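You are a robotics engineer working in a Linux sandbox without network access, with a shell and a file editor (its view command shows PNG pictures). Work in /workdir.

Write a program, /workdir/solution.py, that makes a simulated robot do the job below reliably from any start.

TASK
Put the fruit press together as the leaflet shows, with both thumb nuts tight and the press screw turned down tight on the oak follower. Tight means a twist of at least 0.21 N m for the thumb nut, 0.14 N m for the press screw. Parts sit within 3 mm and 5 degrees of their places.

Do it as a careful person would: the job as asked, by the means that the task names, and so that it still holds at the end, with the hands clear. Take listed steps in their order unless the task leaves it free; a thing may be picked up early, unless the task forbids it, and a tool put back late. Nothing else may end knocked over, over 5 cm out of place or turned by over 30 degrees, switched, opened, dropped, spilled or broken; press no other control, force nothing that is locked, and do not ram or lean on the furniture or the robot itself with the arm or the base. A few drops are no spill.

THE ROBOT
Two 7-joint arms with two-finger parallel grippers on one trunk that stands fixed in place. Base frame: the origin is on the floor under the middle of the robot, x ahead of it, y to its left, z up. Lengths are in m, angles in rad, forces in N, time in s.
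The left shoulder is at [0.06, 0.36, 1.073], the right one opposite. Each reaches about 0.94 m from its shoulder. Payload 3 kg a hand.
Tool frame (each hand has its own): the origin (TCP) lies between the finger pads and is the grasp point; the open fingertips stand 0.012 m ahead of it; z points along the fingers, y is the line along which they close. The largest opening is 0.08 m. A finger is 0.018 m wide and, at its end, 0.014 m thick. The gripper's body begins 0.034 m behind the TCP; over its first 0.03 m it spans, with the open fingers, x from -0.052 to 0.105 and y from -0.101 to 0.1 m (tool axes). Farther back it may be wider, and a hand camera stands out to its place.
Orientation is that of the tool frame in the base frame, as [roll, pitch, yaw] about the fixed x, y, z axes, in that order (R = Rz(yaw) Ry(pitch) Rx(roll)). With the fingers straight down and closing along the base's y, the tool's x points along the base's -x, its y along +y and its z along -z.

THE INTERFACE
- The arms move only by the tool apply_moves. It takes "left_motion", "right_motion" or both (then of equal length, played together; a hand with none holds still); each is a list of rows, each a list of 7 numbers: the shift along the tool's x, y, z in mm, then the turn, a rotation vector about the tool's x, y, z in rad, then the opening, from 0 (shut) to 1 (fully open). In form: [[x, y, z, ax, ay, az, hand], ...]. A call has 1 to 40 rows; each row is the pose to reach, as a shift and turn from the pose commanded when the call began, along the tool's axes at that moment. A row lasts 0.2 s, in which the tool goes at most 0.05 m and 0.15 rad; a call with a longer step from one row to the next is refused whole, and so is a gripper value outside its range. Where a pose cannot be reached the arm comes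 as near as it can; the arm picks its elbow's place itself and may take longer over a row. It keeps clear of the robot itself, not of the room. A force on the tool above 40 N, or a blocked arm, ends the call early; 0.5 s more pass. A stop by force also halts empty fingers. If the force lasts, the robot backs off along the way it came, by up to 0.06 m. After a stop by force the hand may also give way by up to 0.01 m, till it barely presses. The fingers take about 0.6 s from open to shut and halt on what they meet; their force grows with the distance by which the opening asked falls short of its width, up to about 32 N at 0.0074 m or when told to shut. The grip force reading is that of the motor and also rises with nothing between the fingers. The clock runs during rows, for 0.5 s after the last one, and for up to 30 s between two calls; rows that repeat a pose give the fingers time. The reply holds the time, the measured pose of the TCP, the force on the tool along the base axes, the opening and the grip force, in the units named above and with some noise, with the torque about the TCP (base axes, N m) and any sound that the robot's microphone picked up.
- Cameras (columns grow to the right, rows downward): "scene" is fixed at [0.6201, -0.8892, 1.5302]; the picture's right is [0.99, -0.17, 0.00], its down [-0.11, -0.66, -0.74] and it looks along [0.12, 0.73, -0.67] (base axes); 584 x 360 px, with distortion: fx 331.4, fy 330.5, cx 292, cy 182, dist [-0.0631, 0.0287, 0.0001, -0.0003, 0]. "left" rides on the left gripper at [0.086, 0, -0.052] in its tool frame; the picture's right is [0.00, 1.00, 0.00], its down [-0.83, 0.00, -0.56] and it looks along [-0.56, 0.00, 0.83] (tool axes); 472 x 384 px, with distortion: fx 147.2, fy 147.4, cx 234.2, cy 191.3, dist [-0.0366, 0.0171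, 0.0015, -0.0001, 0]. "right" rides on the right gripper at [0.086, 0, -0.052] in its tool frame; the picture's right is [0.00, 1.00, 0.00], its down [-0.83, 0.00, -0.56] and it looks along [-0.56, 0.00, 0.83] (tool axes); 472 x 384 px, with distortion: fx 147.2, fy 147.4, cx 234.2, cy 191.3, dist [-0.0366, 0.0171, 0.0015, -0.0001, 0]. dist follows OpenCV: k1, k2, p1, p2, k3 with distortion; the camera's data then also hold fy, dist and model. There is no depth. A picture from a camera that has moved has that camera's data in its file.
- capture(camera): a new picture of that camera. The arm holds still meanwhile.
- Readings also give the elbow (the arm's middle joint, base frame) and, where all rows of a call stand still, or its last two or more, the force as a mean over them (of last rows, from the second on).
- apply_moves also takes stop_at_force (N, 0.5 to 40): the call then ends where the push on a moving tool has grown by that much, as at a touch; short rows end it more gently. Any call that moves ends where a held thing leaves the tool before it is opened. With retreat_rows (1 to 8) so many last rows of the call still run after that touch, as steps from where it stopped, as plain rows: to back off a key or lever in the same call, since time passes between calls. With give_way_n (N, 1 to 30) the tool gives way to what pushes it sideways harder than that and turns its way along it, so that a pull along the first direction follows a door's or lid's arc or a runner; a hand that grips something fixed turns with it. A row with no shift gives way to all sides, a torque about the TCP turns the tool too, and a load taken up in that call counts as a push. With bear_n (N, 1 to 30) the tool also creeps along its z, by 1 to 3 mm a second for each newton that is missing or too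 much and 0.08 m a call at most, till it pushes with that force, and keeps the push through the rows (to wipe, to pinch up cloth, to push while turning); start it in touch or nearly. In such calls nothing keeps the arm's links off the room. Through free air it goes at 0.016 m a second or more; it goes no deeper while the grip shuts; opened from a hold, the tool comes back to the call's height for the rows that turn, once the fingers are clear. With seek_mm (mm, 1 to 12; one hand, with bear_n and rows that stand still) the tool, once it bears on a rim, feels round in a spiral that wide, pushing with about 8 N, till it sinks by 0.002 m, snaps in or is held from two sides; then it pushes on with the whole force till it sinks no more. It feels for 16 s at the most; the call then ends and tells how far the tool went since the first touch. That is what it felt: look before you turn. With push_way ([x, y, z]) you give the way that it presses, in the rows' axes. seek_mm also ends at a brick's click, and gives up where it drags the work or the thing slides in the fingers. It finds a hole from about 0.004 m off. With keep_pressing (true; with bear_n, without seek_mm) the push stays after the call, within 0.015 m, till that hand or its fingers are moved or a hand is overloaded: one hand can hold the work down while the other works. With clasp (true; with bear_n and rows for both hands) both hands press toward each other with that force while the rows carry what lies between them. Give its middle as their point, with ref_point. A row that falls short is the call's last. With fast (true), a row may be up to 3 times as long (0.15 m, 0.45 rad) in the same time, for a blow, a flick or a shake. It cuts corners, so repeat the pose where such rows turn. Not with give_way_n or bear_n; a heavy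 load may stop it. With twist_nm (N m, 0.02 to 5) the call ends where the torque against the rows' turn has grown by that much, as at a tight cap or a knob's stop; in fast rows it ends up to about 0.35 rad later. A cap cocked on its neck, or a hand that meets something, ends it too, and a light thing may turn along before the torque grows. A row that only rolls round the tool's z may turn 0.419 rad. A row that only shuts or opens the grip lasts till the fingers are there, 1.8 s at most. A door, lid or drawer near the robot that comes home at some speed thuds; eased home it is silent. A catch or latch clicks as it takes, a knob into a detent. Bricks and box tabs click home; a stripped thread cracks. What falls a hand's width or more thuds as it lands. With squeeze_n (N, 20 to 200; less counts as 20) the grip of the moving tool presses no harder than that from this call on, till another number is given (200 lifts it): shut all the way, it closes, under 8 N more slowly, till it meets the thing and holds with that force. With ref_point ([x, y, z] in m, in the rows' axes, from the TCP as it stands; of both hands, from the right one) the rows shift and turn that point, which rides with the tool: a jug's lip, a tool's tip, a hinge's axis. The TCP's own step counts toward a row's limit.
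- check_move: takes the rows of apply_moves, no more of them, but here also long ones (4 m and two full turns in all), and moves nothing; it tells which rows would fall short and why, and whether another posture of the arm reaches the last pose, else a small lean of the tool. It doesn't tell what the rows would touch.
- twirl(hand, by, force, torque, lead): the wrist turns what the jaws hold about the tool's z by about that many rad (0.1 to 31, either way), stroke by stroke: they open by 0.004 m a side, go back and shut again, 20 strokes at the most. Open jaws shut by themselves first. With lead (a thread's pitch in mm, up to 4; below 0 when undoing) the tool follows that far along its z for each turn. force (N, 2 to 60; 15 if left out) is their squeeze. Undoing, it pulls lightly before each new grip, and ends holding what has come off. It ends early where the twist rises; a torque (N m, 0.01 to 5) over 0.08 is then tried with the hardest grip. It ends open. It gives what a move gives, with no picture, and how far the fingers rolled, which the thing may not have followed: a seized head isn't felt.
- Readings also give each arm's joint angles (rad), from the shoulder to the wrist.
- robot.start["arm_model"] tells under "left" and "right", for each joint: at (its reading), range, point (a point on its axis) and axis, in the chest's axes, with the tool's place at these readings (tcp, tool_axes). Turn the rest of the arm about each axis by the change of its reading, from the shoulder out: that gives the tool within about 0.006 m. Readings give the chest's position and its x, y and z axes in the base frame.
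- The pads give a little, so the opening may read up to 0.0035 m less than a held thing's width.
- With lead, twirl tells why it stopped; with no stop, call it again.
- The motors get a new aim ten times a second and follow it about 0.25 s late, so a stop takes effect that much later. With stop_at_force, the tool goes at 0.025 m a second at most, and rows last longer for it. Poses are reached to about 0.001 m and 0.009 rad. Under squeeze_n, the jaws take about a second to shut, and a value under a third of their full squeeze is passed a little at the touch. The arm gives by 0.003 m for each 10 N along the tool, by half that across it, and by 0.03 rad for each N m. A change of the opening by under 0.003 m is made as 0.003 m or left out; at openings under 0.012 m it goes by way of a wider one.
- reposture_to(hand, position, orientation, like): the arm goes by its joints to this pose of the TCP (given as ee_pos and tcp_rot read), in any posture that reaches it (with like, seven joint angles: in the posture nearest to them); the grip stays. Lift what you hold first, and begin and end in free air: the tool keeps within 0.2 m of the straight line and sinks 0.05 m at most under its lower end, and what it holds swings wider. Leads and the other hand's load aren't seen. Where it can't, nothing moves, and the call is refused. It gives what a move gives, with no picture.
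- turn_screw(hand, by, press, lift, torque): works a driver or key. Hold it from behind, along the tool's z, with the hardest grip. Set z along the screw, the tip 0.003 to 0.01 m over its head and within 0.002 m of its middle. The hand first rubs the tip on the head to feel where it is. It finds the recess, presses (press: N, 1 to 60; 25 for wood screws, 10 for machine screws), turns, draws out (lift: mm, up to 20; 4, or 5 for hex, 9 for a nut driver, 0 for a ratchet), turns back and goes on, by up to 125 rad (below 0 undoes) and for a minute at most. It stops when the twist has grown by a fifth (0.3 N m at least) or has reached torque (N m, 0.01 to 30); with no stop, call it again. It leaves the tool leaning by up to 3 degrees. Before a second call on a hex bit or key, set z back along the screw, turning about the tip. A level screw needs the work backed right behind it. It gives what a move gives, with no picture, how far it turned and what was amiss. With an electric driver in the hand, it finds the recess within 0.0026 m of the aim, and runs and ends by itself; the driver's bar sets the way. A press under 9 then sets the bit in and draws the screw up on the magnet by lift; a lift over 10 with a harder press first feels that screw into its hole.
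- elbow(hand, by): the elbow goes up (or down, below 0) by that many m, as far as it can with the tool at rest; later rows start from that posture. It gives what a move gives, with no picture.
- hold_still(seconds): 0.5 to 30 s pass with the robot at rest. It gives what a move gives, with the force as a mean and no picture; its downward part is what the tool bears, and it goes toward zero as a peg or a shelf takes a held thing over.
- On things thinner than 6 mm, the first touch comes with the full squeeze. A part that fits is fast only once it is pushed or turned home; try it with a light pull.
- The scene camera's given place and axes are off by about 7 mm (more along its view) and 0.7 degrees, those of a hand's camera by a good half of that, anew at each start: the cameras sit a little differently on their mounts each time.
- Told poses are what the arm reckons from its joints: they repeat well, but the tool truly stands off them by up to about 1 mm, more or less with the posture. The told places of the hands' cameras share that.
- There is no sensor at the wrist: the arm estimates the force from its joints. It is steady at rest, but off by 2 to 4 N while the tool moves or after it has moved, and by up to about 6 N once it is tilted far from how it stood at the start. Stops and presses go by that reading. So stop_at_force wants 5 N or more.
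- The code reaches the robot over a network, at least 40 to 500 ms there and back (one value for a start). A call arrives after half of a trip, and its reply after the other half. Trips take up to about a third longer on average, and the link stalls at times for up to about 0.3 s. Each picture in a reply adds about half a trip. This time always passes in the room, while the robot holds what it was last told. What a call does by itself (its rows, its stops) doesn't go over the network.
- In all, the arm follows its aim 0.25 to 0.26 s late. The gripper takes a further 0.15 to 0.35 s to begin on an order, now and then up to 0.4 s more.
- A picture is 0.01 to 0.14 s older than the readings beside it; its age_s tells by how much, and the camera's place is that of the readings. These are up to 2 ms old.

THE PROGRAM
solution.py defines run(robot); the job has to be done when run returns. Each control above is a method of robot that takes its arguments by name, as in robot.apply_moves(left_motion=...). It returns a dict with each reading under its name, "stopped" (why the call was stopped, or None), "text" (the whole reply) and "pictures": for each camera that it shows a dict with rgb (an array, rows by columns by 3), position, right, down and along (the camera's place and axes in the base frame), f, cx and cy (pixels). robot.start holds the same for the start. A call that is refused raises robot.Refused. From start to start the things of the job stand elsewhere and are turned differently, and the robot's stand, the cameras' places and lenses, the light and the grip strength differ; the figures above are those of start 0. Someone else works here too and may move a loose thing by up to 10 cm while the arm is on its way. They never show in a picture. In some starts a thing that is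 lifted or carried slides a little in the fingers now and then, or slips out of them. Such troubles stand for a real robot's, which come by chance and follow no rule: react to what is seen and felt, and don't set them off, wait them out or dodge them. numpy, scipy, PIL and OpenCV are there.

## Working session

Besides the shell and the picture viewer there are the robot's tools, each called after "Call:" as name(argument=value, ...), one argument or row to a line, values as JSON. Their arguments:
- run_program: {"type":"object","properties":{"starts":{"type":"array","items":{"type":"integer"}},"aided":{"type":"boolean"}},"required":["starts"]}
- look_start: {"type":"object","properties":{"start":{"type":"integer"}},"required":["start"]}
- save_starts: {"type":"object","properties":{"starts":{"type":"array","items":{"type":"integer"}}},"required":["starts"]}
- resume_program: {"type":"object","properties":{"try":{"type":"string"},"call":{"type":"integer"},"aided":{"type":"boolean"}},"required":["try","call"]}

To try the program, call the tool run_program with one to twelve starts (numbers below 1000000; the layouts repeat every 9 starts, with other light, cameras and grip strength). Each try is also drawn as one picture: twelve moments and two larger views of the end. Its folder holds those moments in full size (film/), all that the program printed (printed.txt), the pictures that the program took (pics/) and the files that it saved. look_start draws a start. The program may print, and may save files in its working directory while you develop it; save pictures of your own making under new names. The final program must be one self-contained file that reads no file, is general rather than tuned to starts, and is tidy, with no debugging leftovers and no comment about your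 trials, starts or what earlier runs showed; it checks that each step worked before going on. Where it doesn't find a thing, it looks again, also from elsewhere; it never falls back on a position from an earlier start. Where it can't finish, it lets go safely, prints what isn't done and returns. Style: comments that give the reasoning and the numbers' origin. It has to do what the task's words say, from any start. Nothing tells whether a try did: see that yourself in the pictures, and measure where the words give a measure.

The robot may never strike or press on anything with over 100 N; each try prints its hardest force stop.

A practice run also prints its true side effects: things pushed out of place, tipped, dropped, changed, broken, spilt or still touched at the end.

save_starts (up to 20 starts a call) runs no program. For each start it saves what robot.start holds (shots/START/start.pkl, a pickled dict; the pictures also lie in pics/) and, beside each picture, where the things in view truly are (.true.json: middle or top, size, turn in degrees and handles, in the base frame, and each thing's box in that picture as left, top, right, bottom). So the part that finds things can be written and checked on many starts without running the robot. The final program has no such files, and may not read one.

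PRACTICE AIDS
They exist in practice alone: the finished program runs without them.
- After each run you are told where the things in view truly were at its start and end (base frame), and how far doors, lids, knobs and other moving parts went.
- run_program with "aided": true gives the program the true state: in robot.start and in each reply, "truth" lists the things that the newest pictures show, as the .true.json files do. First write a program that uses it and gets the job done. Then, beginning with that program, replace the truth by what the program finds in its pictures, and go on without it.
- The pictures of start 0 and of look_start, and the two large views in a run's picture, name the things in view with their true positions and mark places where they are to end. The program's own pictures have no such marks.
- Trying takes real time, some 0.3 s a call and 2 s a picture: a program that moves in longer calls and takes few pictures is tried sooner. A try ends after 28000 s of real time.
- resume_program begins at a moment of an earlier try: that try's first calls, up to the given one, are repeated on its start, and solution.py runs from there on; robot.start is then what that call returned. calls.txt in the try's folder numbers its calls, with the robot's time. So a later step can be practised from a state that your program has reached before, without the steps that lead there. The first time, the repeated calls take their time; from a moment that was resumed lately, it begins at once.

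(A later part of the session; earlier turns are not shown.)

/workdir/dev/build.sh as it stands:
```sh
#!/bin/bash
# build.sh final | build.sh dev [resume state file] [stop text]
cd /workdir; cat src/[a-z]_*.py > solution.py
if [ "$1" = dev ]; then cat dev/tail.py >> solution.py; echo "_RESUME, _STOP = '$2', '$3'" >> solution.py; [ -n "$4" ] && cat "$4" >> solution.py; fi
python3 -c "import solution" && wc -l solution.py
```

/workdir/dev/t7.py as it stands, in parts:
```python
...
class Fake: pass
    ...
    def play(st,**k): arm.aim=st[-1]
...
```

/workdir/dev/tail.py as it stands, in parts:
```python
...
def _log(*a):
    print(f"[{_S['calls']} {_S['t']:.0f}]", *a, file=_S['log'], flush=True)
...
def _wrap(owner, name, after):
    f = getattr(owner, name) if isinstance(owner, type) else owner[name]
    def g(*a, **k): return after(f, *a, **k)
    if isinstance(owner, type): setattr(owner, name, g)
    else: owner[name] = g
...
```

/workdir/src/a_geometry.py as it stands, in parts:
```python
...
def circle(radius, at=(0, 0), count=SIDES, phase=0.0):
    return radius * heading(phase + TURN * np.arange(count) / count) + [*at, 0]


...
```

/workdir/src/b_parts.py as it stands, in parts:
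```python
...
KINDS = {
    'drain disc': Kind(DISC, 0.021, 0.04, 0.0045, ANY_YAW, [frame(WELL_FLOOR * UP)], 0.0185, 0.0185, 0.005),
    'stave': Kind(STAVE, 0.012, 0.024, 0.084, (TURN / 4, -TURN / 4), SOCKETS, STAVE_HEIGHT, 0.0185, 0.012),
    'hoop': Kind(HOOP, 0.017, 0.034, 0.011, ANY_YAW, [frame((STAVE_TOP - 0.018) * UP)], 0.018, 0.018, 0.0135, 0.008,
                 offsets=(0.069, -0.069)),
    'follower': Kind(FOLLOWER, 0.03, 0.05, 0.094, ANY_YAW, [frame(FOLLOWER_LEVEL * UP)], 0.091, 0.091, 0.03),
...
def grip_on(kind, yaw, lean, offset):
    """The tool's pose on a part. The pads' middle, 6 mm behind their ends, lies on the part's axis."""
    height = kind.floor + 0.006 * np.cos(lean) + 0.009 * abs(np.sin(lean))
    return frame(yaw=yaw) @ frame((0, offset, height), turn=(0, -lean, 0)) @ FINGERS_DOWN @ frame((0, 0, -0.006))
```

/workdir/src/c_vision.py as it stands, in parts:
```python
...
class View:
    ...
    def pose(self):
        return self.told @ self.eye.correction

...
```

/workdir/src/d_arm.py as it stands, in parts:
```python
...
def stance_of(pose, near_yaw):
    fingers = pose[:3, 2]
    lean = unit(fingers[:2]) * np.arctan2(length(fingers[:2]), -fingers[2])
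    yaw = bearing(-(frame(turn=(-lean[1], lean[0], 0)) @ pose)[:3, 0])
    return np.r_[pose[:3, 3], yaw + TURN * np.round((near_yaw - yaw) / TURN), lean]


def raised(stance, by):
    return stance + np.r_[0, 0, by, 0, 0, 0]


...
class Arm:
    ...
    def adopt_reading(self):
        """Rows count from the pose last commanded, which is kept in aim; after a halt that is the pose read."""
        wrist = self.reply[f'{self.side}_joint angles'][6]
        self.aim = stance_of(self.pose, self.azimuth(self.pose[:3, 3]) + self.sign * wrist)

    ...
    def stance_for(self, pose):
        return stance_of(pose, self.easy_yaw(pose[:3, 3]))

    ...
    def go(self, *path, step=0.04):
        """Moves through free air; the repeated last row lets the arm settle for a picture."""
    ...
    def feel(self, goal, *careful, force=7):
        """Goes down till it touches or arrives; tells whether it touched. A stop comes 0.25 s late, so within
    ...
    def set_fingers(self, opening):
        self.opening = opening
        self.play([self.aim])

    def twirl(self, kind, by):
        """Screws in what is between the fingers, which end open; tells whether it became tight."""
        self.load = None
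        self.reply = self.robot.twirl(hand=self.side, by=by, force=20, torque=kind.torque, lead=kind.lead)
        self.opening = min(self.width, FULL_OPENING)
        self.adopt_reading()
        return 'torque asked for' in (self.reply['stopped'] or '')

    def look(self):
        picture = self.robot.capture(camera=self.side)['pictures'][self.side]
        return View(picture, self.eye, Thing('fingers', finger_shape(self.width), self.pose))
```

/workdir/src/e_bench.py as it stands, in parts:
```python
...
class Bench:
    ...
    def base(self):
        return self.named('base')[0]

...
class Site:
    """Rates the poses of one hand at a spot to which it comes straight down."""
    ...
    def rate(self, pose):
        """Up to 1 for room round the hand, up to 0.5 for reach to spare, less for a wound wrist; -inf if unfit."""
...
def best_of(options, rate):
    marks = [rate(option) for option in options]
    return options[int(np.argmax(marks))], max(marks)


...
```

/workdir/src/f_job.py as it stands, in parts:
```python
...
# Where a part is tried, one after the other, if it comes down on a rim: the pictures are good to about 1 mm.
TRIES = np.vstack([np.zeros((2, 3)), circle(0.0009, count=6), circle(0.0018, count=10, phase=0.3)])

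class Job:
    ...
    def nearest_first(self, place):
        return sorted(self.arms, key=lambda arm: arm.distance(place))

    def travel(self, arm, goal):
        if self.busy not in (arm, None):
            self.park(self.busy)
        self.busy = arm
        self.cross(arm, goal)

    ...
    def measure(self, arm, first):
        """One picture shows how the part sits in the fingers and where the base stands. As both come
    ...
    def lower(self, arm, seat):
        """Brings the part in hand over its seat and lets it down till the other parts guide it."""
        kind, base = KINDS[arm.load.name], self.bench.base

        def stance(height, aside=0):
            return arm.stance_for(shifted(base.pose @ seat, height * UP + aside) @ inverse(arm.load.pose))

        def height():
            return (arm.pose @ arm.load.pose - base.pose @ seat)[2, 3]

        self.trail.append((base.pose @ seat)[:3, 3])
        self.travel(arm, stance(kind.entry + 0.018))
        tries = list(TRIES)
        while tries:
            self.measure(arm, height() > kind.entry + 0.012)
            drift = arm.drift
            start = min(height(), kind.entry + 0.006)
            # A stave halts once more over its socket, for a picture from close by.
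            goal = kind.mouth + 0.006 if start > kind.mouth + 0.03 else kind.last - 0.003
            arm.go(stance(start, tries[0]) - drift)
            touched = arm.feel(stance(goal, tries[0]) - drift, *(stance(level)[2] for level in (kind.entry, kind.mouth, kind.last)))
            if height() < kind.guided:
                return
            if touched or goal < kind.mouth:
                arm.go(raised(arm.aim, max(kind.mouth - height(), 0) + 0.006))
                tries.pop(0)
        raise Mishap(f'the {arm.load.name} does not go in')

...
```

```bash
cd /workdir && grep -h "heard" runs/020_start*/log.txt | cut -c1-40,100-220; python3 - <<'E'
import sys; sys.path.insert(0,'dev'); from ed import sub
sub('f_job.py',
"""TRIES = np.vstack([np.zeros((2, 3)), circle(0.0009, count=6), circle(0.0018, count=10, phase=0.3)])""",
"""TRIES = np.vstack([np.zeros((2, 3))] + [circle(0.0009 * ring, count=6 * ring) for ring in (1, 2, 3)])""",
"""        tries = list(TRIES)
        while tries:
            self.measure(arm, height() > kind.entry + 0.012)
            drift = arm.drift
            start = min(height(), kind.entry + 0.006)
            # A stave halts once more over its socket, for a picture from close by.
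            goal = kind.mouth + 0.006 if start > kind.mouth + 0.03 else kind.last - 0.003
            arm.go(stance(start, tries[0]) - drift)
            touched = arm.feel(stance(goal, tries[0]) - drift, *(stance(level)[2] for level in (kind.entry, kind.mouth, kind.last)))
            if height() < kind.guided:
                return
""","""        tries = list(TRIES)
        while tries:
            if not tries[0].any():
                self.measure(arm, height() > kind.entry + 0.012)
            drift = arm.drift
            start = min(height(), kind.entry + 0.006)
            # A stave halts once more over its socket, for a picture from close by.
            goal = kind.mouth + 0.006 if start > kind.mouth + 0.03 else kind.last - 0.003
            arm.go(stance(start, tries[0]) - drift)
            touched = arm.feel(stance(goal, tries[0]) - drift, *(stance(level)[2] for level in (kind.entry, kind.mouth, kind.last)))
            if height() < kind.guided:
                return height()
""")
E
cat > dev/x1.py <<'E'
def _exp(job):
    bench=job.bench; kind=KINDS['thumb nut']
    part=[r for r in bench.base.riders if r.name=='thumb nut'][0]
    arm=job.nearest_first(part.place)[0]; R=arm.robot; h=arm.side
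    site = Site(arm, bench, part.place, 0.03)
    grip, mark = best_of([grip_on(kind, yaw, 0, 0) for yaw in kind.yaws], lambda grip: site.rate(part.pose @ grip))
    arm.opening=kind.opening
    job.travel(arm, raised(arm.stance_for(part.pose @ grip), 0.03))
    st=raised(arm.stance_for(part.pose@grip)-arm.drift,0.001)
    arm.feel(st,force=10)
    def P(tag):
        r=arm.reply; _log('XX',tag,'yaw %.3f'%stance_of(arm.pose,arm.aim[3])[3],'j7',r[h+'_joint angles'][6],'z',r[h+'_ee_pos'][2],'F',r[h+'_wrist_force'],'T',r[h+'_ft_torque'],'w',r[h+'_gripper_width'],r[h+'_finger_force'],r.get('fingers rolled',''),r.get('heard',''),(r['stopped'] or '')[:150])
    for k in range(4):
        arm.reply=R.twirl(hand=h,by=31,force=15,lead=1.25); arm.opening=arm.width; arm.adopt_reading(); P('run'); _log(arm.reply['text'][:400])
        if arm.reply['stopped']: break
    arm.look()
    for rep in range(2):
        arm.play([arm.aim]*3); P('open')
        arm.opening=0; arm.play([arm.aim]*3,squeeze_n=200); P('shut')
        for k in range(12):
            s=arm.aim+np.r_[0,0,0,-0.05,0,0]; arm.play([s]*3); P('step')
        arm.set_fingers(kind.opening); arm.go(arm.aim+np.r_[0,0,0,0.6,0,0]); arm.look()
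    for tw in 0.25,0.3,0.4:
        arm.play([arm.aim]*3); P('open')
        arm.opening=0; arm.play([arm.aim]*3); P('shut'); y=arm.aim.copy()
        arm.play([arm.aim+np.r_[0,0,0,-0.02*k,0,0] for k in range(1,31)],twist_nm=tw); P(f'twist {tw}')
        arm.play([arm.aim]*3); P('rest')
        arm.set_fingers(kind.opening); arm.go(y)
    arm.look()
    for f,t in (60,0.25),(60,0.25),(60,0.31),(60,0.31):
        arm.reply=R.twirl(hand=h,by=2,force=f,torque=t,lead=1.25); arm.opening=arm.width; arm.adopt_reading(); P(f'twirl {f} {t}')
def _init2(f,s,robot):
    f(s,robot); s.steps=[x for x in s.steps if any(k in x[0] for k in ('find the','sleeve','crossbar','put in thumb nut 1'))]+[('exp',partial(_exp,s))]
_wrap(Job,'__init__',_init2)
E
dev/build.sh dev "" "" dev/x1.py
```

```text
[218 452]    apply r 21  [0.7049, -0.192ght hand): the held thing left the tool {'heard': 'thud'}
1599 solution.py
```

Call:
run_program(
  starts=[2,3],
)

```text
start 2: the program ran to its end; ended at 560 s after 165 calls; force stops 0; side effects: none; picture: runs/021_start2/film.png
truly, at the start (base frame, m): press base middle [0.804, 0.026, 0.843], turned -98.0 degrees; pierced drain disc middle [0.839, 0.467, 0.748], turned -77.0 degrees; basket stave middle [0.615, 0.343, 0.8], turned -107.0 degrees; basket stave middle [0.598, 0.283, 0.8], turned -107.0 degrees; basket stave middle [0.665, 0.328, 0.8], turned -107.0 degrees; basket stave middle [0.648, 0.269, 0.8], turned -107.0 degrees; basket stave middle [0.715, 0.313, 0.8], turned -107.0 degrees; basket stave middle [0.697, 0.254, 0.8], turned -107.0 degrees; basket stave middle [0.657, -0.208, 0.8], turned -85.0 degrees; basket stave middle [0.662, -0.27, 0.8], turned -85.0 degrees; basket stave middle [0.709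, -0.204, 0.8], turned -85.0 degrees; basket stave middle [0.714, -0.266, 0.8], turned -85.0 degrees; basket stave middle [0.761, -0.2, 0.8], turned -85.0 degrees; black hoop middle [0.857, 0.306, 0.75], turned -86.0 degrees; oak follower middle [0.91, -0.221, 0.799], turned -94.0 degrees; red crossbar middle [0.878, -0.343, 0.753], turned 9.0 degrees
truly, at the end (base frame, m): press base middle [0.666, 0.011, 0.843], turned -106.0 degrees; pierced drain disc middle [0.839, 0.467, 0.748], turned -77.0 degrees; basket stave middle [0.615, 0.343, 0.8], turned -107.0 degrees; basket stave middle [0.598, 0.283, 0.8], turned -107.0 degrees; basket stave middle [0.665, 0.328, 0.8], turned -107.0 degrees; basket stave middle [0.648, 0.269, 0.8], turned -107.0 degrees; basket stave middle [0.715, 0.313, 0.8], turned -107.0 degrees; basket stave middle [0.697, 0.254, 0.8], turned -107.0 degrees; basket stave middle [0.657, -0.208, 0.8], turned -85.0 degrees; basket stave middle [0.662, -0.27, 0.8], turned -85.0 degrees; basket stave middle [0.709, -0.204, 0.8], turned -85.0 degrees; basket stave middle [0.714, -0.266, 0.8], turned -85.0 degrees; basket stave middle [0.761, -0.2, 0.8], turned -85.0 degrees; black hoop middle [0.857, 0.306, 0.75], turned -86.0 degrees; oak follower middle [0.91, -0.221, 0.799], turned -94.0 degrees; red crossbar middle [0.68, 0.007, 0.925], turned -106.0 degrees
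calls 165 sim 560.3 real 802

start 3: the program ran to its end; ended at 529 s after 158 calls; force stops 0; side effects: none; picture: runs/021_start3/film.png
truly, at the start (base frame, m): press base middle [0.814, -0.13, 0.843], turned -95.0 degrees; pierced drain disc middle [0.942, 0.291, 0.748], turned -99.0 degrees; basket stave middle [0.664, 0.158, 0.8], turned -97.0 degrees; basket stave middle [0.657, 0.096, 0.8], turned -97.0 degrees; basket stave middle [0.715, 0.152, 0.8], turned -97.0 degrees; basket stave middle [0.708, 0.09, 0.8], turned -97.0 degrees; basket stave middle [0.767, 0.146, 0.8], turned -97.0 degrees; basket stave middle [0.76, 0.084, 0.8], turned -97.0 degrees; basket stave middle [0.62, -0.374, 0.8], turned -100.0 degrees; basket stave middle [0.609, -0.435, 0.8], turned -100.0 degrees; basket stave middle [0.671, -0.383, 0.8], turned -100.0 degrees; basket stave middle [0.66, -0.444, 0.8], turned -100.0 degrees; basket stave middle [0.722, -0.393, 0.8], turned -100.0 degrees; black hoop middle [0.897, 0.11, 0.75], turned -97.0 degrees; oak follower middle [0.867, -0.418, 0.799], turned -96.0 degrees; red crossbar middle [0.698, -0.532, 0.753], turned -7.0 degrees
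truly, at the end (base frame, m): press base middle [0.643, -0.105, 0.843], turned -93.0 degrees; pierced drain disc middle [0.942, 0.291, 0.748], turned -99.0 degrees; basket stave middle [0.664, 0.158, 0.8], turned -97.0 degrees; basket stave middle [0.657, 0.096, 0.8], turned -97.0 degrees; basket stave middle [0.715, 0.152, 0.8], turned -97.0 degrees; basket stave middle [0.708, 0.09, 0.8], turned -97.0 degrees; basket stave middle [0.767, 0.146, 0.8], turned -97.0 degrees; basket stave middle [0.76, 0.084, 0.8], turned -97.0 degrees; basket stave middle [0.62, -0.374, 0.8], turned -100.0 degrees; basket stave middle [0.609, -0.435, 0.8], turned -100.0 degrees; basket stave middle [0.671, -0.383, 0.8], turned -100.0 degrees; basket stave middle [0.66, -0.444, 0.8], turned -100.0 degrees; basket stave middle [0.722, -0.393, 0.8], turned -100.0 degrees; black hoop middle [0.897, 0.11, 0.75], turned -97.0 degrees; oak follower middle [0.867, -0.418, 0.799], turned -96.0 degrees; red crossbar middle [0.658, -0.105, 0.925], turned 88.0 degrees
calls 158 sim 528.8 real 733
```

```bash
cd /workdir; for s in 2 3; do grep "felt\|inhand" runs/021_start$s/log.txt | cut -c1-130; grep -A1 "XX run" runs/021_start$s/log.txt | grep -v "^--" | cut -c1-330; grep "XX" runs/021_start$s/log.txt | grep -v "XX run" | sed 's/j7 [^ ]* //; s/stopped in row/row/' | cut -c1-170; done
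```

```text
[46 123] inhand sleeve [-0.1 -0.3 -0.2] [-1. -1. -0.] base [-0.5  0.   0. ] [0. 0. 0.] 0.67
[48 131] felt sleeve False [-0.2  0.1  9.8] [-2.  2. -6.]
[59 148] inhand sleeve [-1.   0.1 -0.2] [-0.  1.  0.] base [ 0.7 -0.   0. ] [ 0.  0. -1.] 0.62
[61 156] felt sleeve False [-0.5  0.4  9.2] [ 2.  8. -0.]
[74 181] inhand crossbar [ 0.5  0.2 -0.1] [-0.  2.  1.] base [0.  0.6 0. ] [ 0.  0. -0.] 0.64
[76 185] felt crossbar True [ 0.3  0.7 11.4] [-2.  2. -2.]
[78 186] inhand crossbar [ 0. -0.  0.] [ 0.  0. -0.] base [-0.4  0.1  0. ] [ 0.  0. -0.] 0.68
[80 190] felt crossbar True [-0.6 -0.6 15.1] [ 3. -7. -1.]
[83 196] felt crossbar True [0.7 0.3 1.1] [ 0. -5. -1.]
[94 215] inhand thumb nut [0.3 0.2 0.2] [-1.  2. -0.] base [ 0.2 -0.3  0. ] [ 0.  0. -0.] 0.61
[96 219] felt thumb nut True [1.  0.6 7.7] [-1. -1.  1.]
[103 298] XX run yaw -4.048 j7 -3.428 z 0.9499 F [1.5, 0.7, 2.2] T [0.01, 0.22, 0.07] w 0.0447 0.0 18.675  
[103 298] time: 298.4
[104 362] XX run yaw -4.060 j7 -3.435 z 0.9476 F [0.6, 0.5, 0.9] T [0.02, -0.13, 0.19] w 0.0447 0.0 15.708  
[104 362] time: 362.3
[105 438] XX run yaw 1.220 j7 1.501 z 0.948 F [0.6, 1.0, 1.2] T [0.02, -0.17, 0.08] w 0.0445 0.1 7.994  it turns too hard, or the strokes slip, at about 0.60 N m
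[105 438] time: 437.8
[107 439] XX open yaw 1.220 z 0.948 F [0.7, 1.2, 1.1] T [0.01, -0.16, 0.09] w 0.0445 0.1   
[108 441] XX shut yaw 1.220 z 0.948 F [2.6, 1.1, 1.1] T [-0.06, -0.37, 0.07] w 0.0286 43.7   
[109 442] XX step yaw 1.180 z 0.948 F [3.0, 0.3, 1.6] T [-0.14, -0.29, 0.43] w 0.0286 43.8   
[110 443] XX step yaw 1.136 z 0.9479 F [3.1, 3.5, 0.7] T [-0.06, 0.0, 0.55] w 0.0286 43.9   
[111 444] XX step yaw 1.088 z 0.9479 F [1.8, 2.1, 0.6] T [-0.29, -0.41, 0.49] w 0.0286 43.6   
[112 446] XX step yaw 1.034 z 0.9479 F [-0.2, 0.8, 0.2] T [-0.24, -0.51, 0.42] w 0.0286 43.9   
[113 447] XX step yaw 0.983 z 0.9479 F [-1.6, 0.1, 1.7] T [-0.06, -0.28, 0.53] w 0.0291 43.4   
[114 448] XX step yaw 0.934 z 0.9478 F [2.6, 2.5, 0.7] T [-0.05, -0.3, 0.35] w 0.0291 44.1   
[115 449] XX step yaw 0.882 z 0.9478 F [-1.7, 2.9, 3.1] T [0.18, 0.0, 0.31] w 0.0291 43.7   
[116 450] XX step yaw 0.831 z 0.948 F [0.2, 0.2, 2.7] T [0.05, 0.06, 0.34] w 0.0291 44.1   
[117 451] XX step yaw 0.777 z 0.948 F [0.9, 0.7, 2.1] T [-0.13, -0.31, 0.15] w 0.0291 44.1   
[118 453] XX step yaw 0.723 z 0.948 F [-0.6, 0.7, 1.7] T [0.1, -0.07, 0.27] w 0.0289 43.2   
[119 454] XX step yaw 0.671 z 0.948 F [-4.1, 2.0, 2.6] T [-0.05, -0.21, 0.1] w 0.0286 43.8   
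[120 455] XX step yaw 0.627 z 0.948 F [0.8, -0.4, 1.6] T [-0.05, -0.4, 0.16] w 0.0286 43.9   
[124 459] XX open yaw 1.222 z 0.9484 F [0.8, -0.2, 1.3] T [0.1, 0.02, 0.16] w 0.0445 0.0   
[125 461] XX shut yaw 1.219 z 0.9483 F [2.6, -0.4, 1.3] T [0.05, -0.02, 0.13] w 0.0286 43.3   
[126 463] XX step yaw 1.172 z 0.9483 F [0.0, 0.2, 2.2] T [0.26, 0.19, -0.01] w 0.0286 43.1   
[127 464] XX step yaw 1.130 z 0.9483 F [-0.8, 0.3, 1.2] T [0.03, -0.24, 0.25] w 0.0286 42.5   
[128 465] XX step yaw 1.086 z 0.9483 F [2.8, -0.6, 1.3] T [0.06, -0.12, 0.52] w 0.0286 42.5   
[129 466] XX step yaw 1.037 z 0.9483 F [0.4, 1.4, 2.6] T [0.15, 0.2, 0.69] w 0.0286 43.2   
[130 467] XX step yaw 0.981 z 0.948 F [0.2, 2.8, 3.3] T [-0.09, -0.14, 0.64] w 0.0289 44.4   
[131 468] XX step yaw 0.932 z 0.948 F [0.3, 0.8, 2.8] T [0.32, 0.11, 0.49] w 0.0291 43.8   
[132 470] XX step yaw 0.880 z 0.9483 F [-1.2, 0.5, 4.3] T [0.25, -0.05, 0.49] w 0.0291 44.2   
[133 471] XX step yaw 0.828 z 0.9482 F [1.9, -0.2, 1.7] T [0.12, -0.42, 0.23] w 0.0291 44.0   
[134 472] XX step yaw 0.779 z 0.9482 F [-1.2, 1.6, 3.9] T [0.0, -0.33, 0.35] w 0.0291 43.9   
[135 473] XX step yaw 0.727 z 0.9482 F [-0.6, 1.5, 2.8] T [-0.04, -0.49, 0.12] w 0.0289 44.6   
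[136 474] XX step yaw 0.672 z 0.9481 F [-0.4, 2.2, 2.6] T [0.12, 0.02, 0.11] w 0.0286 43.8   
[137 476] XX step yaw 0.622 z 0.9481 F [-2.2, 2.5, 1.9] T [-0.14, -0.4, 0.14] w 0.0286 42.8   
[141 480] XX open yaw 1.222 z 0.9486 F [0.9, -0.4, 2.7] T [0.14, -0.05, 0.01] w 0.0445 0.1   
[142 482] XX shut yaw 1.220 z 0.9486 F [2.2, -0.8, 2.7] T [0.21, 0.33, -0.1] w 0.0289 44.1   
[143 484] XX twist 0.25 yaw 1.126 z 0.9486 F [-1.6, 0.5, 3.6] T [0.14, -0.1, -0.13] w 0.0286 44.3   row 7 (left hand): the torque grew by the amount asked; the commanded 
[144 485] XX rest yaw 1.130 z 0.9486 F [1.9, -0.3, 1.9] T [0.04, -0.37, 0.0] w 0.0286 44.3   
[147 488] XX open yaw 1.227 z 0.9474 F [0.7, -0.2, 1.7] T [0.19, -0.13, 0.04] w 0.0445 0.0   
[148 490] XX shut yaw 1.225 z 0.9474 F [0.9, -0.4, 2.6] T [0.27, 0.27, -0.12] w 0.0289 43.6   
[149 492] XX twist 0.3 yaw 1.129 z 0.9474 F [0.8, -0.3, 3.0] T [0.14, -0.34, 0.02] w 0.0286 43.5   row 6 (left hand): the torque grew by the amount asked; the commanded p
[150 493] XX rest yaw 1.129 z 0.9474 F [2.8, -0.8, 3.0] T [0.16, -0.28, 0.03] w 0.0286 43.2   
[153 496] XX open yaw 1.221 z 0.9481 F [1.0, 0.9, 0.4] T [0.04, -0.18, 0.14] w 0.0445 0.0   
[154 498] XX shut yaw 1.217 z 0.9481 F [-1.3, 1.6, 1.6] T [0.0, -0.51, 0.04] w 0.0289 43.7   
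[155 501] XX twist 0.4 yaw 1.082 z 0.9481 F [1.9, 0.3, 1.6] T [0.02, -0.24, 0.06] w 0.0286 44.0   row 9 (left hand): the torque grew by the amount asked; the commanded po
[156 502] XX rest yaw 1.086 z 0.9481 F [-0.2, 0.6, 1.5] T [-0.06, -0.33, 0.12] w 0.0286 43.4   
[160 517] XX twirl 60 0.25 yaw 1.114 z 0.9481 F [0.7, 0.5, 1.8] T [-0.12, -0.1, 0.08] w 0.0445 0.1 0.017  the twist at the wrist rose to the torque asked for
[161 530] XX twirl 60 0.25 yaw 1.111 z 0.948 F [0.1, 0.6, 2.2] T [-0.04, -0.28, -0.05] w 0.0445 0.0 0.0  the twist at the wrist rose to the torque asked for
[162 543] XX twirl 60 0.31 yaw 1.098 z 0.9479 F [-0.4, -0.7, 2.5] T [0.23, -0.15, 0.0] w 0.0445 0.1 0.017  the twist at the wrist rose to the torque asked for
[163 556] XX twirl 60 0.31 yaw 1.089 z 0.9479 F [-0.7, -0.3, 3.3] T [0.29, -0.11, 0.08] w 0.0445 0.0 0.017  the twist at the wrist rose to the torque asked for
[47 128] inhand sleeve [ 0.4  0.1 -0.3] [ 0. -0.  0.] base [-0.2 -0.1  0. ] [0. 0. 1.] 0.67
[49 135] felt sleeve False [-0.   0.1  9.7] [ 6. -2.  5.]
[60 152] inhand sleeve [-0.  -0.1 -0.1] [-2. -1.  0.] base [0.3 0.6 0. ] [ 0.  0. -2.] 0.63
[62 160] felt sleeve False [ 0.1  0.4 10.4] [5. 1. 4.]
[74 178] inhand crossbar [ 0.  -0.1 -0. ] [ 0. -2.  0.] base [-0.1 -0.   0. ] [ 0.  0. -0.] 0.37
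[76 184] felt crossbar True [-0.1 -0.5  0.2] [-2.  4.  5.]
[87 202] inhand thumb nut [ 0.1 -0.1 -0. ] [-1.  1.  0.] base [ 0.5 -0.7  0. ] [0. 0. 0.] 0.6
[89 206] felt thumb nut True [-0.2 -0.5  7.7] [ 0. -2. -0.]
[96 301] XX run yaw -4.154 j7 -3.36 z 0.9492 F [1.3, -0.3, -0.9] T [0.01, 0.29, 0.21] w 0.0456 0.1 18.5  
[96 301] time: 301.1
[97 365] XX run yaw -4.158 j7 -3.351 z 0.9468 F [0.8, 0.0, -0.5] T [-0.13, 0.21, 0.26] w 0.0456 0.1 15.708  
[97 365] time: 364.7
[98 407] XX run yaw -1.410 j7 -0.785 z 0.9467 F [1.4, -0.6, -0.5] T [-0.01, 0.31, 0.19] w 0.0457 0.1 3.578  it turns too hard, or the strokes slip, at about 0.48 N m
[98 407] time: 406.9
[100 408] XX open yaw -1.410 z 0.9466 F [1.4, -0.7, -0.5] T [0.0, 0.3, 0.19] w 0.0457 0.0   
[101 410] XX shut yaw -1.410 z 0.9466 F [1.4, -1.3, -0.5] T [0.05, 0.01, 0.13] w 0.0287 27.9   
[102 411] XX step yaw -1.451 z 0.9466 F [1.0, 0.0, 0.6] T [0.12, 0.68, 0.55] w 0.0287 28.0   
[103 412] XX step yaw -1.498 z 0.9466 F [0.7, 0.7, 0.7] T [0.04, 0.27, 0.4] w 0.0287 28.0   
[104 414] XX step yaw -1.549 z 0.9466 F [0.5, 0.6, 0.7] T [-0.02, 0.53, 0.31] w 0.0289 28.2   
[105 415] XX step yaw -1.604 z 0.9466 F [1.9, -0.7, -0.5] T [-0.1, 0.64, 0.28] w 0.0292 28.4   
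[106 416] XX step yaw -1.654 z 0.9466 F [0.0, 1.7, 1.4] T [0.0, 0.56, 0.32] w 0.0293 27.5   
[107 417] XX step yaw -1.704 z 0.9466 F [2.5, -0.1, 0.1] T [-0.06, 0.41, 0.31] w 0.0294 28.1   
[108 418] XX step yaw -1.754 z 0.9466 F [-0.6, 0.6, -0.9] T [0.05, 0.17, 0.19] w 0.0294 27.7   
[109 420] XX step yaw -1.803 z 0.9466 F [1.3, -0.4, -0.7] T [0.04, 0.13, 0.2] w 0.0293 28.2   
[110 421] XX step yaw -1.856 z 0.9466 F [0.5, 0.7, 0.3] T [0.12, 0.37, 0.05] w 0.0292 28.1   
[111 422] XX step yaw -1.908 z 0.9466 F [2.0, -1.1, -1.3] T [-0.05, 0.17, 0.04] w 0.029 28.2   
[112 423] XX step yaw -1.959 z 0.9466 F [2.9, -2.1, -1.2] T [0.02, 0.0, 0.16] w 0.0287 27.8   
[113 424] XX step yaw -2.004 z 0.9466 F [3.4, -2.2, -0.7] T [0.19, 0.41, 0.48] w 0.0287 28.2   
[117 428] XX open yaw -1.407 z 0.9467 F [1.0, -0.3, -0.3] T [-0.03, 0.22, 0.16] w 0.0447 0.0   
[118 430] XX shut yaw -1.409 z 0.9467 F [1.0, -0.4, -0.4] T [0.0, 0.25, 0.18] w 0.0288 27.9   
[119 431] XX step yaw -1.456 z 0.9467 F [0.8, 0.4, 0.0] T [-0.11, 0.43, 0.32] w 0.0286 27.7   
[120 432] XX step yaw -1.501 z 0.9467 F [1.4, 0.2, -0.6] T [0.01, 0.63, 0.41] w 0.0287 28.1   
[121 433] XX step yaw -1.550 z 0.9467 F [2.5, -1.7, -1.6] T [-0.04, 0.18, 0.48] w 0.0289 27.9   
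[122 434] XX step yaw -1.603 z 0.9467 F [-0.2, -0.3, -1.4] T [0.0, 0.04, 0.37] w 0.0291 28.0   
[123 436] XX step yaw -1.652 z 0.9467 F [2.2, -1.4, -0.8] T [-0.09, 0.07, 0.42] w 0.0293 28.3   
[124 437] XX step yaw -1.704 z 0.9467 F [1.0, -0.3, -1.1] T [-0.07, 0.04, 0.31] w 0.0294 28.2   
[125 438] XX step yaw -1.755 z 0.9467 F [-0.3, 0.4, 0.5] T [0.03, 0.18, 0.15] w 0.0294 27.7   
[126 439] XX step yaw -1.807 z 0.9467 F [0.3, 0.5, -0.5] T [0.06, 0.25, 0.16] w 0.0294 27.8   
[127 440] XX step yaw -1.858 z 0.9467 F [1.4, -1.7, -1.4] T [0.16, 0.24, 0.17] w 0.0292 27.9   
[128 442] XX step yaw -1.908 z 0.9467 F [2.3, -2.0, -2.0] T [0.17, 0.56, 0.07] w 0.029 28.0   
[129 443] XX step yaw -1.955 z 0.9467 F [0.8, -0.6, -1.3] T [0.22, 0.24, 0.03] w 0.0288 28.0   
[130 444] XX step yaw -2.001 z 0.9467 F [0.4, -0.6, -0.7] T [0.12, 0.37, 0.32] w 0.0287 28.1   
[134 448] XX open yaw -1.409 z 0.9469 F [0.1, -1.0, -0.3] T [0.14, 0.12, 0.11] w 0.0447 0.2   
[135 450] XX shut yaw -1.411 z 0.9469 F [-0.6, -0.9, 0.2] T [0.08, 0.2, -0.05] w 0.0289 28.3   
[136 451] XX twist 0.25 yaw -1.491 z 0.9469 F [2.2, -1.7, 0.5] T [0.28, 0.41, 0.15] w 0.0287 28.0   row 6 (left hand): the torque grew by the amount asked; the commanded 
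[137 453] XX rest yaw -1.489 z 0.9469 F [-1.0, -0.4, 1.5] T [0.14, 0.22, -0.13] w 0.0287 27.8   
[140 456] XX open yaw -1.412 z 0.9467 F [1.1, -0.9, 0.0] T [-0.02, 0.22, -0.02] w 0.0447 0.3   
[141 458] XX shut yaw -1.407 z 0.9467 F [0.7, -0.8, -0.4] T [0.03, 0.01, -0.04] w 0.0289 27.2   
[142 459] XX twist 0.3 yaw -1.477 z 0.9467 F [2.2, -0.1, -1.2] T [0.05, 0.47, 0.18] w 0.0287 28.0   row 5 (left hand): the torque grew by the amount asked; the commanded 
[143 460] XX rest yaw -1.477 z 0.9467 F [0.2, -0.1, -1.2] T [0.06, -0.04, -0.02] w 0.0287 27.2   
[146 464] XX open yaw -1.406 z 0.9466 F [1.7, 0.1, -0.6] T [-0.05, 0.45, 0.08] w 0.0447 0.1   
[147 465] XX shut yaw -1.407 z 0.9466 F [0.9, 0.0, -0.5] T [0.04, 0.2, -0.01] w 0.0289 27.7   
[148 468] XX twist 0.4 yaw -1.526 z 0.9466 F [1.1, 0.9, 0.7] T [0.04, 0.32, -0.04] w 0.0287 28.3   row 8 (left hand): the torque grew by the amount asked; the commanded p
[149 469] XX rest yaw -1.520 z 0.9466 F [3.2, -1.1, -0.2] T [-0.02, 0.15, 0.17] w 0.0287 28.5   
[153 485] XX twirl 60 0.25 yaw -1.518 z 0.9465 F [0.8, -0.3, -0.8] T [-0.01, 0.26, 0.15] w 0.0447 0.0 0.035  the twist at the wrist rose to the torque asked for
[154 498] XX twirl 60 0.25 yaw -1.510 z 0.9466 F [0.7, 0.0, -2.5] T [0.1, 0.2, 0.27] w 0.0447 0.0 0.0  the twist at the wrist rose to the torque asked for
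[155 510] XX twirl 60 0.31 yaw -1.508 z 0.9467 F [1.3, 0.0, -1.8] T [-0.03, 0.16, 0.14] w 0.0447 0.2 0.0  the twist at the wrist rose to the torque asked for
[156 524] XX twirl 60 0.31 yaw -1.514 z 0.9466 F [1.4, 0.3, -1.7] T [-0.12, 0.21, 0.03] w 0.0447 0.0 0.0  the twist at the wrist rose to the torque asked for
```

```bash
cd /workdir && sed -n '/put in press/,$p' runs/020_start2/log.txt | grep "look\|twirl" | cut -c1-170; python3 dev/v.py -s 2.6 -z 100,60,380,300 -c 2 020_start2 519 525 530 539
```

```text
[519 3589] look l drift [ 0.5 -0.2 -0.7  2.   2.   0. ]
[523 3594] look l drift [-0.   0.5 -0.2 -3.7  0.3  1.1]
[525 3599] look l drift [-0.4  0.2 -0.1 -1.6  3.1 -6.5]
[528 3621]    twirl l 0  [0.679, 0.0056, 1.0126] [2.2, 0.0, 1.9] 0.0663 0.0  {'fingers rolled': 3.142, 'strokes': 3}
[530 3622] look l drift [-0.6  0.   0.2  0.   0.   0. ]
[532 3624] look l drift [-0.2  0.5  0.5  0.4  0.7  2.3]
[535 3693]    twirl l 0  [0.6791, 0.0057, 1.0019] [0.7, 2.0, 1.8] 0.0663 0.1  {'fingers rolled': 18.5, 'strokes': 7}
[536 3728]    twirl l 0  [0.6788, 0.0055, 1.0001] [1.8, -0.1, 3.2] 0.0668 0.1 the twist at the wrist rose to the torque asked for {'fingers rolled': 3.211, 'strokes': 4}
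[537 3741]    twirl l 0  [0.6788, 0.0057, 1.0001] [0.1, 0.9, 2.0] 0.0658 0.0 the twist at the wrist rose to the torque asked for {'fingers rolled': 0.035, 'strokes': 2}
[539 3742] look l drift [-0.3  0.3 -0.2  0.   0.   0. ]
```

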